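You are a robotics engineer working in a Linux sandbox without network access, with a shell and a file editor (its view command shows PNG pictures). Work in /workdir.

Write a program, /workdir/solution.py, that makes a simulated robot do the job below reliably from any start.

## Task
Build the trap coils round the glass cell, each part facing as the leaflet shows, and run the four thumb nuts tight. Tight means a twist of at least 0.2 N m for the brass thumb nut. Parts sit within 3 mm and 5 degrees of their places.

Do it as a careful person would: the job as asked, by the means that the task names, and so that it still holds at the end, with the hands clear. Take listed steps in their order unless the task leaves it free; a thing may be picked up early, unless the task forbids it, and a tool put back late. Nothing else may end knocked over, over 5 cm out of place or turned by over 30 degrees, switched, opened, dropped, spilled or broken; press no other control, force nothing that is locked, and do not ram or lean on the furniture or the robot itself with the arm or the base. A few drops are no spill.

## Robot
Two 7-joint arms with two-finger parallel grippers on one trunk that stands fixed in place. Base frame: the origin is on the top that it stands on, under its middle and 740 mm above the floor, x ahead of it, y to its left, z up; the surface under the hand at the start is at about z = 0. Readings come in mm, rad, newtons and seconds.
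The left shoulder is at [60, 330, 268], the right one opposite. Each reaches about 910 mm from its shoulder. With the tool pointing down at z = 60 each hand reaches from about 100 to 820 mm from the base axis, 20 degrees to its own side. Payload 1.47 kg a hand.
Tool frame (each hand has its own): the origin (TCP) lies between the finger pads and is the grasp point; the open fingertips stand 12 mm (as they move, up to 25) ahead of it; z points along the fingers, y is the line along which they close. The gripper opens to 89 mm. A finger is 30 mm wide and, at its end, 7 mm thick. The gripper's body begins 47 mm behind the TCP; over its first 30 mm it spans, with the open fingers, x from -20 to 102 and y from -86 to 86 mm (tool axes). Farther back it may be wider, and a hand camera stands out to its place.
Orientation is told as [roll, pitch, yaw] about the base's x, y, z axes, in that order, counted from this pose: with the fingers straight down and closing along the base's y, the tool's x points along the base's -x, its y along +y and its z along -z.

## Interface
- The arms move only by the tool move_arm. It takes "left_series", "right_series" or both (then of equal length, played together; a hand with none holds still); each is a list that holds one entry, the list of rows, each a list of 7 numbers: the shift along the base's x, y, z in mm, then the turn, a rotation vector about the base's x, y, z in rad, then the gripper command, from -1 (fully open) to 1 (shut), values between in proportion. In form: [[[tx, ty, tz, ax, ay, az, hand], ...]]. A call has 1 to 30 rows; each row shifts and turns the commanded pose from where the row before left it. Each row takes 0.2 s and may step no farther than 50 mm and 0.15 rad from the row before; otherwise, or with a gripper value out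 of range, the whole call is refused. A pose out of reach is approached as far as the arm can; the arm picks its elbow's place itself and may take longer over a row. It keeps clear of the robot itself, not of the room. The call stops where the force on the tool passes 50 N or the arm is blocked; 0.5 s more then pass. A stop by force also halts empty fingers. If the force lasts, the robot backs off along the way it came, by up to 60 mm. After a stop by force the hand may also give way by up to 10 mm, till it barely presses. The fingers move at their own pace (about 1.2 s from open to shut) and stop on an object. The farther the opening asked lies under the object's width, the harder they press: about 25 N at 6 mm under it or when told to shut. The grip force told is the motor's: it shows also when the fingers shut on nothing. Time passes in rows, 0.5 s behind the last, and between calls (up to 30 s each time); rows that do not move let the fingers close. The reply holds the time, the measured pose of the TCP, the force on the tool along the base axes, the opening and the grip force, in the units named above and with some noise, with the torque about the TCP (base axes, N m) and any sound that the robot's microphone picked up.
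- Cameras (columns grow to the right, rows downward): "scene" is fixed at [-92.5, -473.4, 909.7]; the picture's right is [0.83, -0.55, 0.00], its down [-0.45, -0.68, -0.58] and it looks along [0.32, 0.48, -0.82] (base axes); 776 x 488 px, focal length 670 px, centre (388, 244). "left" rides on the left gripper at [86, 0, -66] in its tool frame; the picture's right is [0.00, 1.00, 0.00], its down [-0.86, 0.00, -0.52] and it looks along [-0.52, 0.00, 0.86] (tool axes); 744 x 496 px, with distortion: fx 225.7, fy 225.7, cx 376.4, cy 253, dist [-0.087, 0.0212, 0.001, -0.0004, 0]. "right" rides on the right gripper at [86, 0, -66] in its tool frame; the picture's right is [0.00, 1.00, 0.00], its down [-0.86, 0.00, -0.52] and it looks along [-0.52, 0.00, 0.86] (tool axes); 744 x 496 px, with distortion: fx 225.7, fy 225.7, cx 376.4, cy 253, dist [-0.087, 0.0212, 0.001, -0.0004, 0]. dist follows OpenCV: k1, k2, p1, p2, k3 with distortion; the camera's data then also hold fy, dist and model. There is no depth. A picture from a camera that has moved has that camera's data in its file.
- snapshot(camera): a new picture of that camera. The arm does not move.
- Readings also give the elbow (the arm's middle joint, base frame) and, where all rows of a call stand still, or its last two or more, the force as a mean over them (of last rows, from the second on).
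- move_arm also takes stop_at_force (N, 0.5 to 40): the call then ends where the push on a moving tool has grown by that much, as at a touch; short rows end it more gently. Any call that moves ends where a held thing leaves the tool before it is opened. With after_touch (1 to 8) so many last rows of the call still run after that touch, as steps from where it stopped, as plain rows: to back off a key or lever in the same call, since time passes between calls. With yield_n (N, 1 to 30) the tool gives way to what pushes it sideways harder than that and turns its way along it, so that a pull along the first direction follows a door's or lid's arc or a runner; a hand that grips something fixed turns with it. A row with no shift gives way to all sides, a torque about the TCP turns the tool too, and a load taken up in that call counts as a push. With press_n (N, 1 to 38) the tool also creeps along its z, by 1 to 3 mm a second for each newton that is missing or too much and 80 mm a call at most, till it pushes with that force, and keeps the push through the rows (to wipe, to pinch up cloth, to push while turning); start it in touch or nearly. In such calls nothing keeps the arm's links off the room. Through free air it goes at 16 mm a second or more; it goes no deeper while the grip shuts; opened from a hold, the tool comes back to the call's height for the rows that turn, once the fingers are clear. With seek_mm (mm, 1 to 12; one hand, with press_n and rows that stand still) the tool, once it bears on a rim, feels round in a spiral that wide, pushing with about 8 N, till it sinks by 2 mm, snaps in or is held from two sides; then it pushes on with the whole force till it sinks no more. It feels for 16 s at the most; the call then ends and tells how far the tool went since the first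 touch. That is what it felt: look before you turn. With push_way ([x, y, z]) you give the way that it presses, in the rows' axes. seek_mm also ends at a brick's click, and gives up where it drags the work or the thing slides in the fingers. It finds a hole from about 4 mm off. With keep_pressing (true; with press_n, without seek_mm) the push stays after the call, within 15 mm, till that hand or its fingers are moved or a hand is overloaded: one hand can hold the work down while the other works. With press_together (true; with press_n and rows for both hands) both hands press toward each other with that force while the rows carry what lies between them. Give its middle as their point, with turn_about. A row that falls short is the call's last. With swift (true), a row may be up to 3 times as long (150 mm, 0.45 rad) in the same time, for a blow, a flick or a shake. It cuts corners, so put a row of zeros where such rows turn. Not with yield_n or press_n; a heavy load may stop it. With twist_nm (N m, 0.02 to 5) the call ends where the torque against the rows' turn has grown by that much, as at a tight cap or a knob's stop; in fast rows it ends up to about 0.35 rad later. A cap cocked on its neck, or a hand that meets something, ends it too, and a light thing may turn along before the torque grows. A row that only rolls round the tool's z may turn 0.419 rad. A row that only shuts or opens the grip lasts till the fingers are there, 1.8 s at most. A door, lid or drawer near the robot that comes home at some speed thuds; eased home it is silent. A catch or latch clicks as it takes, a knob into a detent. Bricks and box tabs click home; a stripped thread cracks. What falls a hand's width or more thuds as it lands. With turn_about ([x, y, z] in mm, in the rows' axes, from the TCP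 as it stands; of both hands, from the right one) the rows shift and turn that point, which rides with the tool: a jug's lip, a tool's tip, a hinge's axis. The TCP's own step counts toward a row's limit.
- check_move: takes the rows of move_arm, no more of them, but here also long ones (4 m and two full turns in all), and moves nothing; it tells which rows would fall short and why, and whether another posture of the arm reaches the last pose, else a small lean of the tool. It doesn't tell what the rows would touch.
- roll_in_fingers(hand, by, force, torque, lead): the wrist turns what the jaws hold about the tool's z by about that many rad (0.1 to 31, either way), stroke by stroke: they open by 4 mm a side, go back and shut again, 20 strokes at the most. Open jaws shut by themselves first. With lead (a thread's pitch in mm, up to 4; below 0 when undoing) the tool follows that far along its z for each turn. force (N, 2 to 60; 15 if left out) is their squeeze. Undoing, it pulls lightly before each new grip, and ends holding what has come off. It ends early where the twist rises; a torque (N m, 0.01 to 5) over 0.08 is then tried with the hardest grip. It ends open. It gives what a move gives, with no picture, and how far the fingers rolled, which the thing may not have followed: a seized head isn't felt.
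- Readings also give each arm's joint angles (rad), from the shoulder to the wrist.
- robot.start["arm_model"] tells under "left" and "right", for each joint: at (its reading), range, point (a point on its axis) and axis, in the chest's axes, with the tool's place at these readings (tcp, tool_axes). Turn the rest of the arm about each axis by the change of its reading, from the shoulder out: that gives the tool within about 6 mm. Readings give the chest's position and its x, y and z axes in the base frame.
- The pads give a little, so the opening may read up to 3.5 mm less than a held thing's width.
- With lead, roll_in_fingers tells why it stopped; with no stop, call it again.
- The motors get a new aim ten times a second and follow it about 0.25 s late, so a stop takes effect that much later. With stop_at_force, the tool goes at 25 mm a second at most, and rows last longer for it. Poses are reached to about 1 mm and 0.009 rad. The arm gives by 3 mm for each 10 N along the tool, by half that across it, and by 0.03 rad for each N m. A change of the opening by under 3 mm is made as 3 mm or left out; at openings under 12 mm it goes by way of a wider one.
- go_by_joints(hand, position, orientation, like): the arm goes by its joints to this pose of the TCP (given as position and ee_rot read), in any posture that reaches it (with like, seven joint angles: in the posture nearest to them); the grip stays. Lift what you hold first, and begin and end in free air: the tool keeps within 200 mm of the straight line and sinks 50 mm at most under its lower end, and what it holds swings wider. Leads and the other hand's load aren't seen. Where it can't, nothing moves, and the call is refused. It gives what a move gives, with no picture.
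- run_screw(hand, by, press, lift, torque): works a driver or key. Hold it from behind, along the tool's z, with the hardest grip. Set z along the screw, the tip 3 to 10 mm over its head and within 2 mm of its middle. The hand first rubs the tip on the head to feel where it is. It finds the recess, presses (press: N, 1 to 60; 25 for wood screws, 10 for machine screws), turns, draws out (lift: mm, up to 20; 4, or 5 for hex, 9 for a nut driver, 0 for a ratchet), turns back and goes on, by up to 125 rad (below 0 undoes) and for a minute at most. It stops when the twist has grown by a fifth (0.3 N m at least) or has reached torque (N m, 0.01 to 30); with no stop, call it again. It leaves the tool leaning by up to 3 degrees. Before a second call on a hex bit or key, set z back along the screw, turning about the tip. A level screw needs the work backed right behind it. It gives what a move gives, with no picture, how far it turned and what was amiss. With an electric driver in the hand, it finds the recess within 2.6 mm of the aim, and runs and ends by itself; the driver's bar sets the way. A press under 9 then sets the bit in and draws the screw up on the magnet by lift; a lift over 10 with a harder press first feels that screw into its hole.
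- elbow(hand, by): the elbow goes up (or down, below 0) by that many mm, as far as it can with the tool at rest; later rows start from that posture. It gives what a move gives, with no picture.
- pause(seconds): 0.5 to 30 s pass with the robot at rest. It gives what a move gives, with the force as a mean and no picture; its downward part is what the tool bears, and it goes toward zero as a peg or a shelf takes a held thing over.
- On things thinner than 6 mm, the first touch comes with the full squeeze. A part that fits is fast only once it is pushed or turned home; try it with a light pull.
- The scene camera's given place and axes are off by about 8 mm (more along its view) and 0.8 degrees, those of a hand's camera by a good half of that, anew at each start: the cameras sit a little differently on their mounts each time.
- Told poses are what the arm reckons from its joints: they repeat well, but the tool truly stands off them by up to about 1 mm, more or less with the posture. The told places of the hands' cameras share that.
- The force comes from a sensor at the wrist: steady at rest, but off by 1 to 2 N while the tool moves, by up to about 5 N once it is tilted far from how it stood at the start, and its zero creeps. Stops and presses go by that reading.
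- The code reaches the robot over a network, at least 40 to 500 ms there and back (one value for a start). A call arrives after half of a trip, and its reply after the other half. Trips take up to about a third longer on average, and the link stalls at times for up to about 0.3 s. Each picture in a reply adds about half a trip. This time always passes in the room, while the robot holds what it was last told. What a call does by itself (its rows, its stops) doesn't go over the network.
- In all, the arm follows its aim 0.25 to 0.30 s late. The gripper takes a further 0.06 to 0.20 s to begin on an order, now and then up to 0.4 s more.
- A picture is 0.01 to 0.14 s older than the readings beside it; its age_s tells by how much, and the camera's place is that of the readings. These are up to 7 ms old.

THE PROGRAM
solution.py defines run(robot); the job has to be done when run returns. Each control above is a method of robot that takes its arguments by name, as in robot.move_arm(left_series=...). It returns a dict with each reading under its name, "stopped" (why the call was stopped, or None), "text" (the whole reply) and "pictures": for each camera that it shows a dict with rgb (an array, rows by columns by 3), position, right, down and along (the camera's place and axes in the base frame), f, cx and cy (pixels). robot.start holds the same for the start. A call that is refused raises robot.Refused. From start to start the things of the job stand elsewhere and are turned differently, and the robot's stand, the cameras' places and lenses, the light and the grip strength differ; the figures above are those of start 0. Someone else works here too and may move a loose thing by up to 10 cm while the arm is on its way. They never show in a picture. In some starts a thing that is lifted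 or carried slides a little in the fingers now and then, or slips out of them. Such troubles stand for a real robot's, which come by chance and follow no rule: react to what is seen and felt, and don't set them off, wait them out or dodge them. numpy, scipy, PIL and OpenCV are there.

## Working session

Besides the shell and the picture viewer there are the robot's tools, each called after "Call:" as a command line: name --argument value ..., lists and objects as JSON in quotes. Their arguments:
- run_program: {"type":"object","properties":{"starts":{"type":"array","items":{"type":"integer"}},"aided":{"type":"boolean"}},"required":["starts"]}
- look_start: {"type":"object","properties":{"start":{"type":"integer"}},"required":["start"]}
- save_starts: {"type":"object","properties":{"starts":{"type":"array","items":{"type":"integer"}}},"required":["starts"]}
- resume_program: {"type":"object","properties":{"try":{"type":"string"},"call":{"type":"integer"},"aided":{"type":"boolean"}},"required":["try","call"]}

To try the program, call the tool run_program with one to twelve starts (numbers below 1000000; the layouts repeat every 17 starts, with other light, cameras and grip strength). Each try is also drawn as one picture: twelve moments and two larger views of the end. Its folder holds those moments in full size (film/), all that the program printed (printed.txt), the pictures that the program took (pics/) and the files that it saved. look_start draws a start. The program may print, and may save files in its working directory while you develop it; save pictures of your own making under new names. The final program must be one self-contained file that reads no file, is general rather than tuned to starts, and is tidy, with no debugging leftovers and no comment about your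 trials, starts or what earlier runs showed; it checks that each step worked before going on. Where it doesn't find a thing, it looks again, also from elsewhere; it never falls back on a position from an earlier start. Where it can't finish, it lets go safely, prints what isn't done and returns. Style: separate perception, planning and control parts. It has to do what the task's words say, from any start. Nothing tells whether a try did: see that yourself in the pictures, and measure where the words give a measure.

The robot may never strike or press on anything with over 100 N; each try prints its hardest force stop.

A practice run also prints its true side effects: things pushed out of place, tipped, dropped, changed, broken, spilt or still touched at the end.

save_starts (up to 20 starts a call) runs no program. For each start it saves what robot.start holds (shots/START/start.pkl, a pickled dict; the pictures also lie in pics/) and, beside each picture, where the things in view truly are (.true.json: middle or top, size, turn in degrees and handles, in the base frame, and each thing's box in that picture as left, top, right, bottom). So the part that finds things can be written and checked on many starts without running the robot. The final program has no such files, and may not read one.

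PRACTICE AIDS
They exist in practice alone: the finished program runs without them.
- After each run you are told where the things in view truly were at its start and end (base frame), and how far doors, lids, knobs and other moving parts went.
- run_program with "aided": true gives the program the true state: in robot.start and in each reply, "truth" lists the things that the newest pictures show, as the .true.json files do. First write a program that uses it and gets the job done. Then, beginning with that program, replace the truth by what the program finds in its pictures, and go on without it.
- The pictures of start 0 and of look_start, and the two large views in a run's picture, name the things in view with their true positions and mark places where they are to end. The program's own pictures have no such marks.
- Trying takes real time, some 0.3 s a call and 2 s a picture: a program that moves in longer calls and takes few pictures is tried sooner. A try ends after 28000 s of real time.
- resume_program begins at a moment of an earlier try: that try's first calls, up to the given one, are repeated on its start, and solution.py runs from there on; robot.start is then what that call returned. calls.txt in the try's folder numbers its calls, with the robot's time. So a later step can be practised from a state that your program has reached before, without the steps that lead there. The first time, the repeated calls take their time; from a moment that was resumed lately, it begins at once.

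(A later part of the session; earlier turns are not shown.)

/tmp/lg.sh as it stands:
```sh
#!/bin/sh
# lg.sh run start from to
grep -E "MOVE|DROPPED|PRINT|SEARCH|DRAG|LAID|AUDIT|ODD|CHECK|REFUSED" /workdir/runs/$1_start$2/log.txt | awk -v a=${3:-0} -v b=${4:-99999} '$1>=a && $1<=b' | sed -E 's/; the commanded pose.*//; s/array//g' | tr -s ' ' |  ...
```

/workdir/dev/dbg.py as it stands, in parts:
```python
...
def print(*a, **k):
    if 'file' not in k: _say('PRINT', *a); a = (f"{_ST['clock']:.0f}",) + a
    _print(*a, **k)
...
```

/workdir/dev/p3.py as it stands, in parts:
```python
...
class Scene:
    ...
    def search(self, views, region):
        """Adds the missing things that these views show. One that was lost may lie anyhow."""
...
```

```bash
cd /workdir && for s in 65 67 68 69 70 71 72 73 74 75 76; do echo "== $s"; grep -E "ODD|CHECK" runs/029_start$s/log.txt | tr -s ' ' | sed -E "s/array//g; s/\{'(left|right) hand out of reach, approached as far as the arm can': /\1 /; s/ F\[.*//; s/; the commanded.*//; s/move_arm None//" | grep -v "robot's body; short by [1-5].0" | cut -c1-150; done
```

```text
== 65
 532.4 c324 ODD rejoint from (([ 327.55, -539.53, 300.3 ]), ([ -90.1, -494.1, 466. ]), False) r p[ 328.65 -538.43 299.7 ]
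 1304.1 c532 ODD rejoint from (([328.35, 538.48, 311.6 ]), ([ 90.2, 185.8, 527.1]), False) l p[328.95 538.38 299.8 ]
== 67
 554.0 c309 ODD rejoint from (([ 327.89, -538.87, 312.6 ]), ([ -53.1, -577.1, 389.9]), False) r p[ 328.49 -538.97 299.4 ]
 554.0 c310 CHECK ["row 15 (row 15: the arm would meet the robot's body; short by 19.0 mm and 0.052 rad; another posture of the arm reaches the last p
 1414.2 c553 CHECK ["row 7, 8, 9, 10, 11, 13 (row 7: the arm would meet the robot's body; short by 8.0 mm and 0.035 rad; another posture of the arm re
 1421.7 c555 CHECK ['row 10, 11, 12, 13, 14, 15, 16 (row 10: the arm would meet the other arm; short by 31.0 mm and 0.07 rad; another posture of the a
 1427.3 c559 CHECK ['row 10, 11, 12, 13, 14, 15, 16, 17 (row 10: the arm would meet the other arm; short by 68.0 mm and 0.175 rad; another posture of 
 1464.5 c575 ODD rejoint from (([ 328.09, -539.17, 304.2 ]), ([ -65.1, -374.1, 535.1]), False) r p[ 328.49 -538.67 299.5 ]
 1487.3 c582 CHECK ['row 10, 11, 12, 13, 14, 15 (row 10: the arm would meet the other arm; short by 35.0 mm and 0.035 rad; another posture of the arm 
 1527.2 c600 ODD rejoint from (([ 328.29, -537.67, 312. ]), ([ -72. , -393.1, 527.1]), False) r p[ 328.29 -538.57 300. ]
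 1527.2 c601 CHECK ['row 10, 11, 12, 13, 14, 15, 16, 17 (row 10: the arm would meet the other arm; short by 103.0 mm and 0.314 rad; another posture of
 1527.2 c602 CHECK ['row 10, 11, 12, 13, 14, 15, 16 (row 10: the arm would meet the other arm; short by 31.0 mm and 0.017 rad; another posture of the 
 1596.3 c626 CHECK ['row 10, 11, 12, 13, 14, 15, 16, 18, 19, 20, 21, 22, 23 (row 10: the arm would meet the other arm; short by 80.0 mm and 0.279 rad;
 1631.5 c640 ODD move_arm stopped in row 6 (right hand): the arm was blocked (arm near the robot's body)
 1652.7 c647 ODD rejoint from (([ 328.29, -538.87, 300. ]), ([ -80., -532., 436.]), False) r p[ 328.69 -538.47 299.6 ]
 1682.0 c658 CHECK ['row 10, 11, 12, 13, 14, 15, 16 (row 10: the arm would meet the other arm; short by 43.0 mm and 0.0 rad; another posture of the ar
 1692.8 c661 CHECK ['row 10, 11, 12, 13, 14, 15, 16, 17 (row 10: the arm would meet the other arm; short by 38.0 mm and 0.14 rad; another posture of t
== 68
 60.5 c35 ODD rejoint from (([ 328.5, -539.5, 300. ]), ([ -67., -379., 533.]), False) r p[ 328.6 -537.8 299.6]
 96.7 c49 ODD rejoint from (([ 328.6, -539.3, 300.4]), ([ -76.3, -547. , 420.1]), False) r p[ 328.5 -538.3 300.4]
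 521.2 c316 ODD rejoint from (([ 328.73, -538.08, 313.5 ]), ([ 102.9, -178.1, 520.1]), False) r p[ 328.83 -538.48 299.5 ]
 572.5 c340 ODD rejoint from (([ 328.33, -538.48, 313.1 ]), ([ -71. , -543.1, 428.9]), False) r p[ 328.93 -538.18 300.3 ]
 713.8 c432 ODD rejoint from (([328.86, 537.82, 312.1 ]), ([-68.9, 546.8, 424.9]), False) l p[328.26 538.42 299.3 ]
== 69
 113.1 c47 ODD rejoint from (([ 327.8, -538.5, 299.6]), ([ -87. , -508.1, 457.1]), False) r p[ 328.4 -538.4 300. ]
 1059.6 c526 CHECK ["row 9 (row 9: the arm would meet the robot's body; short by 17.0 mm and 0.0 rad; another posture of the arm reaches the last pose
 1059.6 c527 CHECK ["row 9 (row 9: the arm would meet the robot's body; short by 17.0 mm and 0.0 rad; another posture of the arm reaches the last pose
 1607.0 c664 ODD rejoint from (([ 329.04, -538.6 , 311.2 ]), ([ -21.1, -605.2, 349. ]), False) r p[ 328.74 -539.2 299.4 ]
== 70
 79.8 c36 ODD rejoint from (([ 328.6, -539.2, 300.3]), ([ -65.2, -373. , 535.2]), False) r p[ 328.2 -538.3 300.2]
== 71
 1479.2 c532 ODD rejoint from (([ 328.54, -537.62, 311.8 ]), ([ -65. , -557. , 414.9]), False) r p[ 328.84 -538.12 299.9 ]
== 72
 65.9 c37 ODD rejoint from (([ 327.9, -539.2, 300.3]), ([ -68.7, -385.9, 531. ]), False) r p[ 328.9 -538.5 299.8]
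 102.9 c51 ODD rejoint from (([ 328.2, -538.7, 300.5]), ([ -75.1, -548. , 419.1]), False) r p[ 328.2 -539.2 300. ]
 301.2 c166 ODD rejoint from (([328.75, 538.25, 311.9 ]), ([-77. , 413.9, 518.9]), False) l p[328.85 538.85 299.5 ]
 1375.5 c568 ODD rejoint from (([ 328.99, -538.98, 312.3 ]), ([ -11. , -610.2, 339.9]), False) r p[ 328.99 -538.48 299.4 ]
== 73
== 74
 40.2 c18 ODD rejoint from (([328.2, 538.9, 300.1]), ([-70.1, 385.8, 530. ]), False) l p[328.7 538.7 300. ]
 114.6 c52 ODD rejoint from (([ 327.6, -537.9, 299.9]), ([ -77. , -545. , 422.1]), False) r p[ 328.3 -538.3 300.5]
 269.8 c132 ODD rejoint from (([ 328.57, -538.61, 312.1 ]), ([ 75. , -195.9, 533. ]), False) r p[ 328.87 -538.41 299.5 ]
 528.3 c308 CHECK ['row 12, 13, 14 (row 12: the arm would meet the other arm; short by 28.0 mm and 0.07 rad; another posture of the arm reaches the la
 550.7 c320 CHECK ['row 12, 13, 14, 15 (row 12: the arm would meet the other arm; short by 55.0 mm and 0.157 rad; another posture of the arm reaches t
 800.7 c472 ODD rejoint from (([327.35, 538.61, 311.5 ]), ([-85.2, 470.9, 486.8]), False) l p[328.15 538.71 300. ]
 1589.7 c667 ODD move_arm stopped in row 11 (right hand): the held thing left the tool
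== 75
 10.4 c4 ODD rejoint from (([ 327.9, -538.7, 300.2]), ([ -76.2, -401. , 522.9]), False) r p[ 328.8 -538.3 300. ]
 106.6 c51 ODD rejoint from (([ 327.9, -538.3, 299.5]), ([ -73.9, -548.1, 420. ]), False) r p[ 329. -538.5 299.8]
 694.6 c413 ODD rejoint from (([328.27, 538.5 , 300.1 ]), ([-70.1, 389.9, 529.1]), False) l p[329.07 538. 299.6 ]
== 76
 1924.5 c708 ODD rejoint from (([329.24, 538.87, 312. ]), ([-53. , 576.9, 388.8]), False) l p[328.84 538.57 299.7 ]
```

```bash
cd /workdir && /tmp/lg.sh 029 67 1400 1750 200;  awk '$1>=1435 && $1<=1465' runs/029_start67/log.txt | tr -s ' ' | cut -c1-200; python3 - <<'E'
import re,glob
for f in sorted(glob.glob('/workdir/runs/0[12]*_start*/log.txt')):
    L=[l for l in open(f) if ' MOVE ' in l or ' PRINT ' in l]
    for a,b in zip(L,L[1:]+['']):
        m=re.search(r' D(\d+)$',a.strip())
        if m and int(m[1])<140: print(f[14:25],m[1],re.search(r'MOVE (\D+) \[',a)[1],re.search(r'lean \d+',a)[0],'FAIL' if 'out of reach' in b else 'ok',end=' | ')
E
```

```text
 1414.2 c553 CHECK ["row 7, 8, 9, 10, 11, 13 (row 7: the arm would meet the robot's body; short by 8.0 mm and 0.035 rad; another posture of the arm reaches the last pose)"]
 1421.7 c555 CHECK ['row 10, 11, 12, 13, 14, 15, 16 (row 10: the arm would meet the other arm; short by 31.0 mm and 0.07 rad; another posture of the arm reaches the last p']
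 1424.4 c557 CHECK ["row 13 (row 13: the arm would meet the robot's body; short by 4.0 mm and 0.052 rad; another posture of the arm reaches the last pose)"]
 1427.3 c559 CHECK ['row 10, 11, 12, 13, 14, 15, 16, 17 (row 10: the arm would meet the other arm; short by 68.0 mm and 0.175 rad; another posture of the arm reaches the l']
 1430.3 c561 MOVE thumb nut [ 4.67 -190.08 7.5 ] arm -1 relay [ 240. -120. 0.] t0 from t0 w25.2 roll0.00 lean 15 15 twist 2.5 2.9 D127
 1449.1 c569 PRINT Thumb nut: the fingers came down on something.
 1464.5 c575 ODD rejoint from (([ 328.09, -539.17, 304.2 ]), ([ -65.1, -374.1, 535.1]), False) r p[ 328.49 -538.67 299.5 ] F[0.1 0.1 0.4] w89.0 tw3.13
 1474.1 c579 SEARCH [61, 62] MISSING [] thumb nut [ 5. -191. 8.] t0
 1487.3 c582 CHECK ['row 10, 11, 12, 13, 14, 15 (row 10: the arm would meet the other arm; short by 35.0 mm and 0.035 rad; another posture of the arm reaches the last pose']
 1490.7 c584 MOVE thumb nut [ 5.02 -190.82 7.5 ] arm -1 relay [ 240. -120. 0.] t0 from t0 w25.2 roll0.00 lean 15 15 twist 2.5 2.9 D127
 1513.3 c595 ODD move_arm None {'right hand out of reach, approached as far as the arm can': "row 3 (row 3: the arm would meet the robot's body; short by 4.0 mm and 0.0 rad)"}
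 1514.5 c596 PRINT Thumb nut: it is out of reach.
 1527.2 c600 ODD rejoint from (([ 328.29, -537.67, 312. ]), ([ -72. , -393.1, 527.1]), False) r p[ 328.29 -538.57 300. ] F[-0.7 -0.1 0.5] w36.8 tw3.13
 1527.2 c601 CHECK ['row 10, 11, 12, 13, 14, 15, 16, 17 (row 10: the arm would meet the other arm; short by 103.0 mm and 0.314 rad; another posture of the arm reaches the ']
 1527.2 c602 CHECK ['row 10, 11, 12, 13, 14, 15, 16 (row 10: the arm would meet the other arm; short by 31.0 mm and 0.017 rad; another posture of the arm reaches the last ']
 1535.5 c604 MOVE thumb nut [ 4.45 -190.61 7.5 ] arm -1 relay [ 240. -120. 0.] t0 from t0 w25.2 roll0.00 lean 15 15 twist 5.7 2.7 D127
 1559.6 c615 PRINT Thumb nut: the fingers came down on something.
 1584.6 c624 SEARCH [65, 66] MISSING [] thumb nut [ 5. -190. 8.] t0
 1596.3 c626 CHECK ['row 10, 11, 12, 13, 14, 15, 16, 18, 19, 20, 21, 22, 23 (row 10: the arm would meet the other arm; short by 80.0 mm and 0.279 rad; another posture of t']
 1601.6 c628 MOVE thumb nut [ 5.01 -190.44 7.5 ] arm -1 relay [ 240. -120. 0.] t0 from t0 w25.2 roll0.00 lean 15 15 twist 0.7 2.7 D125
 1626.7 c638 PRINT Thumb nut: the fingers came down on something.
 1631.5 c640 ODD move_arm stopped in row 6 (right hand): the arm was blocked (arm near the robot's body)
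 1631.5 c640 PRINT One view is left out: the right hand was stopped on its way.
 1640.9 c644 SEARCH [68] MISSING ['thumb nut'] 
 1652.7 c647 ODD rejoint from (([ 328.29, -538.87, 300. ]), ([ -80., -532., 436.]), False) r p[ 328.69 -538.47 299.6 ] F[-0.4 0.1 0.4] w89.0 tw3.13
 1670.6 c656 SEARCH [69, 70, 71] MISSING [] thumb nut [ 3. -191. 8.] t0
 1682.0 c658 CHECK ['row 10, 11, 12, 13, 14, 15, 16 (row 10: the arm would meet the other arm; short by 43.0 mm and 0.0 rad; another posture of the arm reaches the last po']
 1692.8 c661 CHECK ['row 10, 11, 12, 13, 14, 15, 16, 17 (row 10: the arm would meet the other arm; short by 38.0 mm and 0.14 rad; another posture of the arm reaches the la']
 1699.8 c663 MOVE thumb nut [ 3.48 -191.15 7.5 ] arm -1 relay [ 240. -120. -0.] t0 from t0 w25.2 roll0.00 lean 30 30 twist 2.4 2.5 D141
 1737.0 c681 MOVE thumb nut [ 239.72 -119.48 7.5 ] arm -1 seat from t0 w25.2 roll0.00 lean 0 0 twist 3.1 3.1 D201
 1439.6 c563 lower 102.9 r p[ 6.89 -185.77 102.6 ] F[-0.5 0.3 1.2] w38.4 tw3.04
 1440.5 c565 view 60 r p[ 6.89 -185.67 102.8 ] F[-0.7 0.3 1. ] w38.4 tw3.04
 1440.5 c565 review *thumb nut [-0.18 -0.66] q0.79
 1444.5 c566 settle 1 miss 0.11 r p[ 6.89 -186.47 46.3 ] F[-0.5 -0.1 0.9] w38.4 tw2.84
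 1446.2 c567 lower 32.0 r p[ 7.29 -186.57 34.2 ] F[-0.2 -0.2 0.7] w38.4 tw2.81
 1447.5 c568 lower 29.0 r p[ 7.19 -186.57 33.1 ] F[-0.3 0.1 1. ] w38.4 tw2.81
 1449.1 c569 lower 45.8 r p[ 6.99 -186.37 49.7 ] F[ 0.1 -0.6 0.7] w38.4 tw2.79
 1449.1 c569 PRINT Thumb nut: the fingers came down on something.
 1455.7 c573 view 61 r p[ 50.79 -130.37 224. ] F[-0.3 -0.2 0.5] w89.0 tw1.93
 1464.5 c575 ODD rejoint from (array([ 328.09, -539.17, 304.2 ]), array([ -65.1, -374.1, 535.1]), False) r p[ 328.49 -538.67 299.5 ] F[0.1 0.1 0.4] w89.0 tw3.13
014_start17 115 copper plate lean 10 ok | 014_start21 126 glass cell lean 0 ok | 014_start21 119 spacer lean 0 ok | 014_start21 122 spacer lean 0 ok | 019_start34 117 copper plate lean 10 ok | 019_start34 133 thumb nut lean 43 ok | 019_start38 127 glass cell lean 0 ok | 019_start38 127 glass cell lean 0 ok | 019_start38 132 spacer lean 0 ok | 019_start38 122 spacer lean 0 ok | 019_start38 122 spacer lean 0 ok | 019_start38 131 copper plate lean 0 ok | 019_start38 120 thumb nut lean 15 ok | 019_start38 121 thumb nut lean 15 ok | 019_start39 123 spacer lean 0 ok | 019_start39 122 thumb nut lean 15 ok | 019_start39 107 thumb nut lean 0 ok | 019_start40 112 spacer lean 0 ok | 019_start40 128 copper plate lean 0 ok | 019_start40 137 thumb nut lean 15 ok | 019_start42 122 red coil lean 10 ok | 019_start42 122 spacer lean 0 ok | 019_start46 128 glass cell lean 15 ok | 019_start49 125 thumb nut lean 15 ok | 019_start50 128 copper plate lean 0 ok | 020_start34 117 copper plate lean 10 ok | 020_start34 137 thumb nut lean 17 ok | 020_start39 123 spacer lean 0 ok | 020_start39 122 thumb nut lean 15 ok | 020_start40 112 spacer lean 0 FAIL | 020_start40 128 copper plate lean 0 ok | 020_start40 137 thumb nut lean 15 ok | 020_start46 129 glass cell lean 15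 ok | 020_start46 119 copper plate lean 0 ok | 020_start46 139 thumb nut lean 13 ok | 020_start48 127 red coil lean 0 ok | 020_start48 119 spacer lean 0 ok | 020_start48 120 thumb nut lean 15 ok | 020_start49 124 thumb nut lean 15 ok | 020_start49 119 thumb nut lean 14 ok | 020_start50 120 spacer lean 0 FAIL | 020_start50 117 spacer lean 0 ok | 022_start51 115 copper plate lean 10 ok | 022_start51 137 thumb nut lean 43 ok | 022_start52 117 copper plate lean 0 ok | 022_start54 106 thumb nut lean 15 ok | 025_start55 128 glass cell lean 0 ok | 025_start56 125 spacer lean 0 ok | 025_start56 124 thumb nut lean 15 ok | 025_start56 133 thumb nut lean 21 ok | 025_start57 130 copper plate lean 0 ok | 025_start57 138 thumb nut lean 15 ok | 025_start59 123 spacer lean 0 ok | 025_start60 112 glass cell lean 0 ok | 025_start62 123 glass cell lean 30 ok | 025_start62 135 spacer lean 0 ok | 025_start62 125 copper plate lean 0 ok | 025_start62 126 copper plate lean 0 ok | 025_start62 134 thumb nut lean 0 ok | 025_start63 130 glass cell lean 15 ok | 025_start63 118 copper plate lean 0 ok | 025_start64 111 copper plate lean 10 ok | 025_start64 118 copper plate lean 0 ok | 029_start65 119 spacer lean 0 ok | 029_start65 121 thumb nut lean 15 ok | 029_start66 124 spacer lean 15 ok | 029_start67 121 spacer lean 0 FAIL | 029_start67 117 spacer lean 0 ok | 029_start67 127 thumb nut lean 15 ok | 029_start67 127 thumb nut lean 15 FAIL | 029_start67 127 thumb nut lean 15 ok | 029_start67 125 thumb nut lean 15 ok | 029_start68 116 copper plate lean 10 ok | 029_start68 138 thumb nut lean 43 ok | 029_start69 139 spacer lean 0 ok | 029_start69 117 copper plate lean 0 ok | 029_start69 119 thumb nut lean 0 ok | 029_start69 108 thumb nut lean 15 ok | 029_start71 108 thumb nut lean 15 ok | 029_start72 125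 glass cell lean 0 ok | 029_start72 131 spacer lean 0 ok | 029_start72 120 spacer lean 0 FAIL | 029_start72 120 spacer lean 0 FAIL | 029_start72 120 spacer lean 0 FAIL | 029_start72 120 spacer lean 0 FAIL | 029_start72 129 copper plate lean 0 ok | 029_start72 119 thumb nut lean 15 ok | 029_start73 124 spacer lean 0 FAIL | 029_start73 123 spacer lean 0 ok | 029_start73 123 thumb nut lean 15 ok | 029_start74 114 spacer lean 0 FAIL | 029_start74 113 spacer lean 0 FAIL | 029_start74 114 spacer lean 0 FAIL | 029_start74 114 spacer lean 0 FAIL | 029_start74 129 copper plate lean 0 ok | 029_start74 137 thumb nut lean 15 ok | 029_start76 125 spacer lean 0 FAIL | 029_start76 125 spacer lean 0 FAIL | 029_start76 125 spacer lean 0 FAIL | 029_start76 125 spacer lean 0 ok | 
```

```bash
cd /workdir && awk '$1>=449 && $1<=482' runs/029_start72/log.txt | tr -s ' ' | cut -c1-150; awk '$1>=496 && $1<=512' runs/029_start74/log.txt | tr -s ' ' | cut -c1-150;  grep -A12 "MOVE copper plate.*D129" runs/029_start72/log.txt | tr -s ' ' | cut -c1-150; grep -B1 -A8 "Red coil: the fingers" runs/029_start68/log.txt | head -3; awk '$1>=160 && $1<=197' runs/029_start68/log.txt | tr -s ' ' | cut -c1-170
```

```text
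 449.8 c271 view 37 r p[322.59 135.52 184.8 ] F[-0.2 0.5 -0.3] w26.9 tw3.83
 449.8 c271 refit inspect spacer q0.79 d[-0.28 0.32 0. ] r[0. 0. 0.]
 449.8 c272 MOVE spacer [ 248.8 -333.88 28.8 ] arm -1 seat from t0 w15.2 roll0.00 lean 0 0 twist 3.2 3.6 D120
 458.1 c274 lower 99.9 r p[ 248.89 -332.68 99.8 ] F[-0.3 0.3 -0.1] w26.9 tw3.18
 459.1 c276 view 38 r p[ 248.99 -332.68 99.9 ] F[-0.4 0.4 -0.2] w26.9 tw3.18
 459.1 c276 review *spacer [-0.62 0.5 ] q0.93 | thumb nut [0. 0.] q0.61
 463.1 c279 settle 3 miss 0.26 r p[ 247.99 -333.58 85.5 ] F[-0.2 0.4 -0.1] w26.9 tw3.43
 464.2 c280 ODD move_arm None {'right hand out of reach, approached as far as the arm can': "row 2 (row 2: the arm would meet the robot's body; short 
 464.2 c280 lower 65.7 r p[ 248.39 -332.98 82.8 ] F[-0.1 0.4 0. ] w26.9 tw3.43 STOP
 465.2 c281 lower 85.5 r p[ 248.09 -333.28 85.4 ] F[-0.1 0.4 -0.2] w26.9 tw3.43
 465.2 c281 PRINT Spacer: it is out of reach.
 467.2 c283 MOVE spacer [ 248.19 -333.38 28.8 ] arm -1 seat from t0 w15.2 roll0.00 lean 0 0 twist 2.6 3.6 D120
 472.5 c285 lower 99.9 r p[ 247.39 -332.48 99.7 ] F[-0.4 0.3 -0.1] w26.9 tw2.95
 473.4 c287 view 39 r p[ 247.69 -332.48 100.1 ] F[-0.3 0.3 -0.1] w26.9 tw2.95
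 473.4 c287 review *spacer [ 0.09 -0.24] q0.93 | thumb nut [0. 0.] q0.78
 478.9 c291 settle 4 miss 0.18 r p[ 248.29 -333.58 86.7 ] F[-0.3 0.4 -0.1] w26.9 tw2.91
 479.8 c292 ODD move_arm None {'right hand out of reach, approached as far as the arm can': "row 1 (row 1: the arm would meet the robot's body; short 
 479.8 c292 lower 65.7 r p[ 248.29 -333.68 84.6 ] F[-0.3 0.6 -0.3] w26.9 tw2.91 STOP
 480.7 c293 lower 85.5 r p[ 248.19 -333.58 85.5 ] F[-0.3 0.4 -0.1] w26.9 tw2.91
 480.7 c293 PRINT Spacer: it is out of reach.
 496.5 c288 view 40 r p[268.67 149.29 185.1 ] F[-0.3 0.1 -0.4] w27.3 tw3.67
 496.5 c288 refit inspect spacer q0.57 d[-0.01 0.71 -0.02] r[ 0. 0. -0.]
 496.5 c289 MOVE spacer [ 119.63 -157.68 28.8 ] arm -1 seat from t0 w15.2 roll0.00 lean 0 0 twist 3.2 3.6 D114
 504.5 c291 lower 99.9 r p[ 119.77 -158.11 101.2 ] F[-0.4 0. -0.3] w27.3 tw3.52
 506.2 c293 view 41 r p[ 119.77 -158.11 99.9 ] F[-0.1 0.1 -0.3] w27.3 tw3.52
 506.2 c293 review *spacer [-0.64 -0.7 ] q0.83 | thumb nut [0. 0.] q0.61
 507.5 c294 ODD move_arm None {'right hand out of reach, approached as far as the arm can': "row 1 (row 1: the arm would meet the robot's body; short 
 507.5 c294 settle 1 miss 0.94 r p[ 119.87 -158.01 99. ] F[-0.2 -0.1 -0.2] w27.3 tw3.52 STOP
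 508.4 c295 ODD move_arm None {'right hand out of reach, approached as far as the arm can': "row 1 (row 1: the arm would meet the robot's body; short 
 508.4 c295 lower 65.7 r p[ 119.87 -157.91 99.2 ] F[-0.2 0. -0.3] w27.3 tw3.52 STOP
 509.4 c296 lower 99.2 r p[ 119.87 -157.91 99.2 ] F[-0.1 0. -0.2] w27.3 tw3.52
 509.4 c296 PRINT Spacer: it is out of reach.
 511.9 c298 MOVE spacer [ 119. -158.39 28.8 ] arm -1 seat from t0 w15.2 roll0.00 lean 0 0 twist 2.7 3.6 D113
 621.5 c380 MOVE copper plate [233.35 279.47 4. ] arm 1 seat from t0 w30.5 roll0.00 lean 0 0 twist 5.1 3.9 D129
 630.5 c382 lower 99.6 l p[259.55 284.65 99.6 ] F[-0.5 0.1 0.3] w40.8 tw4.68
 631.5 c384 view 48 l p[259.65 284.55 99.8 ] F[-0.7 0.2 0.4] w40.8 tw4.68
 631.5 c384 review *copper plate [-0.33 0.04] q0.80
 637.8 c387 settle 3 miss 0.32 l p[259.35 284.85 36.2 ] F[-0.6 -0.1 0.3] w40.8 tw4.87
 638.9 c388 lower 29.2 l p[259.55 284.65 29.6 ] F[-0.4 0.2 0.5] w40.8 tw4.87
 640.2 c389 lower 26.2 l p[259.65 284.85 26.2 ] F[-0.5 0. 0.8] w40.8 tw4.86
 641.8 c390 grip 0.0 l p[259.45 284.95 26.3 ] F[-1. 0.8 1. ] w33.7 tw4.86
 648.2 c394 view 49 l p[362.25 69.05 162.5 ] F[-0.7 -0.1 -3.7] w33.7 tw3.80
 648.2 c394 refit carry copper plate q0.69 d[-0.33 0.39 -0.13] r[0.45 0.69 6.31]
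 648.2 c394 INSERT copper plate seated [362.2 69.67 123.42] entry 140.4
 654.7 c399 settle 5 miss 0.28 l p[362.15 69.55 143.6 ] F[-0.4 0.2 -3.3] w33.7 tw3.80
 656.9 c400 lower 133.4 l p[361.75 70.15 133. ] F[-0.5 0.1 -3.6] w33.7 tw3.81
  195.9 c107   lower 46.6 l p[240.96 -63.28  46.4 ] F[0.3 0.3 0. ] w41.7 tw2.92
  195.9 c107 PRINT Red coil: the fingers came down on something.
  202.2 c111   view 24 l p[217.86 -66.28 220.  ] F[0.3 0.1 0.1] w88.8 tw1.08
 160.6 c84 view 21 l p[402.56 82.22 161.7 ] F[ 0. 0.4 -4.1] w33.6 tw1.98
 160.6 c84 refit carry copper plate q0.77 d[-0.36 0.47 0.64] r[ 0.51 0.85 -7.68]
 160.6 c84 INSERT copper plate seated [402.93 82.43 46.97] entry 140.0
 168.8 c91 settle 7 miss 0.36 l p[402.76 82.62 142.8 ] F[ 0. 0.3 -4.1] w33.6 tw2.02
 170.9 c92 lower 133.0 l p[403.36 82.52 133.2 ] F[ 0.1 0.4 -3.9] w33.6 tw2.03
 170.9 c92 bear 133.20 l p[403.36 82.52 133.2 ] F[ 0.1 0.4 -3.9] w33.6 tw2.03
 170.9 c92 TRY feel [402.93 82.43 139.97] sunk 6.77
 175.0 c93 lower 51.0 l p[402.56 82.72 51.1 ] F[ 0.2 0.2 -4.1] w33.6 tw2.23
 176.7 c94 lower 45.0 l p[402.46 82.72 47.5 ] F[-0.2 0.4 -2.8] w33.6 tw2.22 STOP
 176.7 c94 SLIDE True 0.53
 178.8 c95 grip 41.0 l p[402.46 82.72 47.5 ] F[0.1 0.4 0.1] w41.7 tw2.22
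 182.3 c99 view 22 l p[402.26 82.52 184.5 ] F[0.2 0.4 0. ] w41.7 tw1.96
 182.3 c99 refit inspect copper plate q0.77 d[-0.57 0.44 0.24] r[ 0. 0. -1.83]
 182.3 c100 MOVE red coil [267.87 -65.67 9.5 ] arm 1 seat from t0 w30.7 roll0.00 lean 0 0 twist 2.6 3.7 D357
 189.6 c102 lower 99.6 l p[240.86 -63.58 99.4 ] F[0.3 0.2 0.3] w41.7 tw2.74
 190.4 c104 view 23 l p[240.96 -63.58 99.5 ] F[0.4 0.2 0.1] w41.7 tw2.74
 190.4 c104 review *red coil [0.31 0.23] q0.87 | blue coil [0. 0.] q0.59 | thumb nut [0. 0.] q0.74 | thumb nut [0. 0.] q0.62
 193.6 c105 settle 1 miss 0.19 l p[241.26 -63.08 46.2 ] F[0.4 0.5 0. ] w41.7 tw2.92
 194.9 c106 lower 30.1 l p[242.26 -63.28 43.4 ] F[0.4 0.3 0.6] w41.7 tw2.93 STOP
 195.9 c107 lower 46.6 l p[240.96 -63.28 46.4 ] F[0.3 0.3 0. ] w41.7 tw2.92
 195.9 c107 PRINT Red coil: the fingers came down on something.
```

```bash
cd /workdir && ls && wc -l dev/p*.py && cat dev/build.sh && cat dev/p5.py
```

```text
dev
dev_019
dev_020
dev_025
pics
runs
shots
solution.py
start0
   301 dev/p1.py
   287 dev/p2.py
   502 dev/p3.py
   470 dev/p4.py
   169 dev/p5.py
   654 dev/p6.py
  2383 total
#!/bin/sh
# usage: build.sh [extra files]; no argument gives the clean solution
cd /workdir/dev; (for i in 1 2 3 4 5 6; do cat p$i.py; [ $i = 6 ] || echo; done; for f in "$@"; do cat $f; done) > ../solution.py; python3 -m py_compile ../solution.py && rm -rf ../__pycache__ && wc -l ../solution.py

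# =============================================================================================
# Control: one hand
# =============================================================================================

class Setback(Exception):
    """A step went wrong in a way that another attempt may mend."""


class Impasse(Exception):
    """The job can't go on."""


def after(pose, row):
    return Pose(pose.t + row[:3], spin(row[3:6]) @ pose.R)


def rows_between(start, poses, opening, step, turn_step):
    """The rows that lead from start through these poses, in the steps that the robot counts in."""
    rows, command = [], float(np.clip(1 - 2 * opening / FULL_OPENING, -1, 1))
    for pose in poses:
        shift, turn = pose.t - start.t, spin_of(pose.R @ start.R.T)
        parts = max(1, math.ceil(max(np.linalg.norm(shift) / step, np.linalg.norm(turn) / turn_step)))
        shares = np.linspace(0, 1, parts + 1)[:, None]
        totals = np.hstack([np.round(shares * shift, 1), np.round(shares * turn, 3)])
        rows += [[*change, command] for change in np.diff(totals, axis=0).round(3).tolist()]
        start = after(start, totals[-1])
    return rows


class Hand:
    """One arm with its gripper and camera.

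    Its load is a Thing placed in the tool frame, where plumb is the way that was up when it was taken.
    """

    def __init__(self, robot, name):
        self.robot, self.name = robot, name
        self.arm, self.camera = Arm(1 if name == "left" else -1), Camera()
        self.offset, self.eye = np.zeros(3), None
        self.load, self.jaws, self.plumb = None, None, UP
        self._read(robot.start)
        self.aim, self.asked = self.tool, self.opening

    def _read(self, reply):
        def value(key):
            return reply[f"{self.name}_{key}"]

        turn = Rotation.from_euler("xyz", value("ee_rot")).as_matrix() @ DOWNWARD
        self.tool = Pose(value("position") + self.offset, turn)
        self.opening, self.force = value("gripper_width"), np.array(value("ft_force"))
        self.twist = math.pi + self.arm.side * value("joint angles")[6]
        self.elbow = np.array(value("elbow"))
        self.fell_short = any("out of reach" in key for key in reply)
        self.stopped = reply.get("stopped") or ("out of reach" if self.fell_short else "")

    def correct_readings(self, by):
        self.offset = self.offset + by
        self.tool, self.aim = self.tool.shifted(by), self.aim.shifted(by)

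    @property
    def holding(self):
        return self.load is not None and self.opening > self.jaws.width - 7

    @property
    def splayed(self):
        """Whether the elbow has wandered far to one side, where the joints soon meet their ends."""
        ahead = unit((self.arm.joint(self.tool) - self.arm.shoulder) * [1, 1, 0])
        return abs(np.cross(ahead, self.elbow - self.arm.shoulder)[2]) > 110

    @property
    def hold(self):
        return Hold(self.load.pose.inverse(), self.jaws, 0.0)

    @property
    def carried(self):
        return Thing(self.load.kind, self.tool @ self.load.pose)

    def points(self, opening=None):
        """Points on the hand and its load, in the tool frame, as it goes to that opening."""
        now = round(self.opening)
        points = hand_points(max(now, opening or 0), min(now, opening or now))
        return points if self.load is None else np.vstack([points, self.load.points])

    def follow(self, poses, step=48.0, **options):
        """Moves through the poses. Tells whether it got to the end without a stop."""
        rows = rows_between(self.aim, poses, self.asked, step, 0.148)
        for first in range(0, len(rows), 30):
            batch = rows[first:first + 30]
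            self._read(self.robot.move_arm(**{f"{self.name}_series": [batch]}, **options))
            self.aim = reduce(after, batch, self.aim)
            astray = (np.linalg.norm(self.aim.t - self.tool.t) > 5
                      or np.linalg.norm(spin_of(self.aim.R @ self.tool.R.T)) > 0.05)
            if self.stopped or astray:
                self.aim = self.tool
                return False
        return True

    def go_by_joints(self, pose, like):
        turn = Rotation.from_matrix(pose.R @ DOWNWARD).as_euler("xyz")
        self._read(self.robot.go_by_joints(hand=self.name, position=(pose.t - self.offset).tolist(),
                                           orientation=turn.tolist(), like=like))
        self.aim = self.tool

    def shift(self, by, **options):
        return self.follow([self.aim.shifted(by)], **options)

    def lower(self, height, step=5.0, force=5.0, way=UP):
        """Goes straight to that height of the TCP along way. Tells whether it touched nothing."""
        line = self.aim
        free = self.shift((height - line.t @ way) * way, step=step, stop_at_force=force)
        on_line = line.shifted((self.tool.t - line.t) @ way * way)
        if self.stopped and np.linalg.norm(on_line.t - self.tool.t) < 2:
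            self.aim = on_line
        return free

    def bear_down(self, lowest):
        """Goes down till a light push gets it no farther, and gives the TCP's height under that push."""
        while not self.lower(lowest, step=1.5, force=4.0):
            touched = self.tool.t[2]
            self.shift(-2 * UP)
            height = self.tool.t[2]
            if height > touched - 1.5 or height < lowest:
                self.shift((height - self.aim.t[2]) * UP)
                return height
        return self.tool.t[2]

    def grip(self, opening):
        self.asked = opening
        self.follow([self.aim])

    def settle(self, goal, keys, within=0.3):
        """Goes to a pose so closely that the key points, in the tool frame, are within so much.

        The joints stick a little, so each correction is made along with a dip from above.
        """
        self.follow([goal], step=5.0, stop_at_force=6.0)
        for _ in range(6):
            misses = goal.apply(keys) - self.tool.apply(keys)
            if self.stopped or np.hypot(*misses.T[:2]).max() < within:
                break
            turn = 0.7 * spin_of(goal.R @ self.tool.R.T)
            aim = self.aim.turned(turn, self.tool.apply(keys).mean(axis=0))
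            aim = aim.shifted(0.7 * misses.mean(axis=0) * [1, 1, 0])
            self.follow([aim.shifted(4 * UP), aim])
        return not self.stopped

    def look(self):
        self.follow([self.aim])
        picture = self.robot.snapshot(camera=self.name)["pictures"][self.name]
        view = View(picture, self.camera, self.tool, self.opening)
        self.eye = self.tool.local(view.pose.t)
        return view

    def reach(self, poses, opening):
        """Asks the robot how many of the poses it can go through, as far as one question allows."""
        rows = np.array(rows_between(self.aim, poses, opening, math.inf, math.inf))[:30]
        lengths, turns = [np.cumsum(np.linalg.norm(part, axis=1)) for part in np.hsplit(rows[:, :6], 2)]
        rows = rows[(lengths < 3900) & (turns < 1.95 * TURN)]
        answer = self.robot.check_move(**{f"{self.name}_series": [rows.tolist()]})
        short = [re.search(r"\d+", text) for key, text in answer.items() if "fall short" in key]
        return int(short[0].group()) - 1 if short else len(poses)

    def roll(self, by, force, torque, lead):
        """Turns what is between the jaws, stroke by stroke. Tells how far, and whether it is tight."""
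        reply = self.robot.roll_in_fingers(hand=self.name, by=by, force=force, torque=torque, lead=lead)
        self._read(reply)
        self.aim, self.asked, self.load = self.tool, self.opening, None
        return reply.get("fingers rolled", 0.0), "torque asked for" in self.stopped
```

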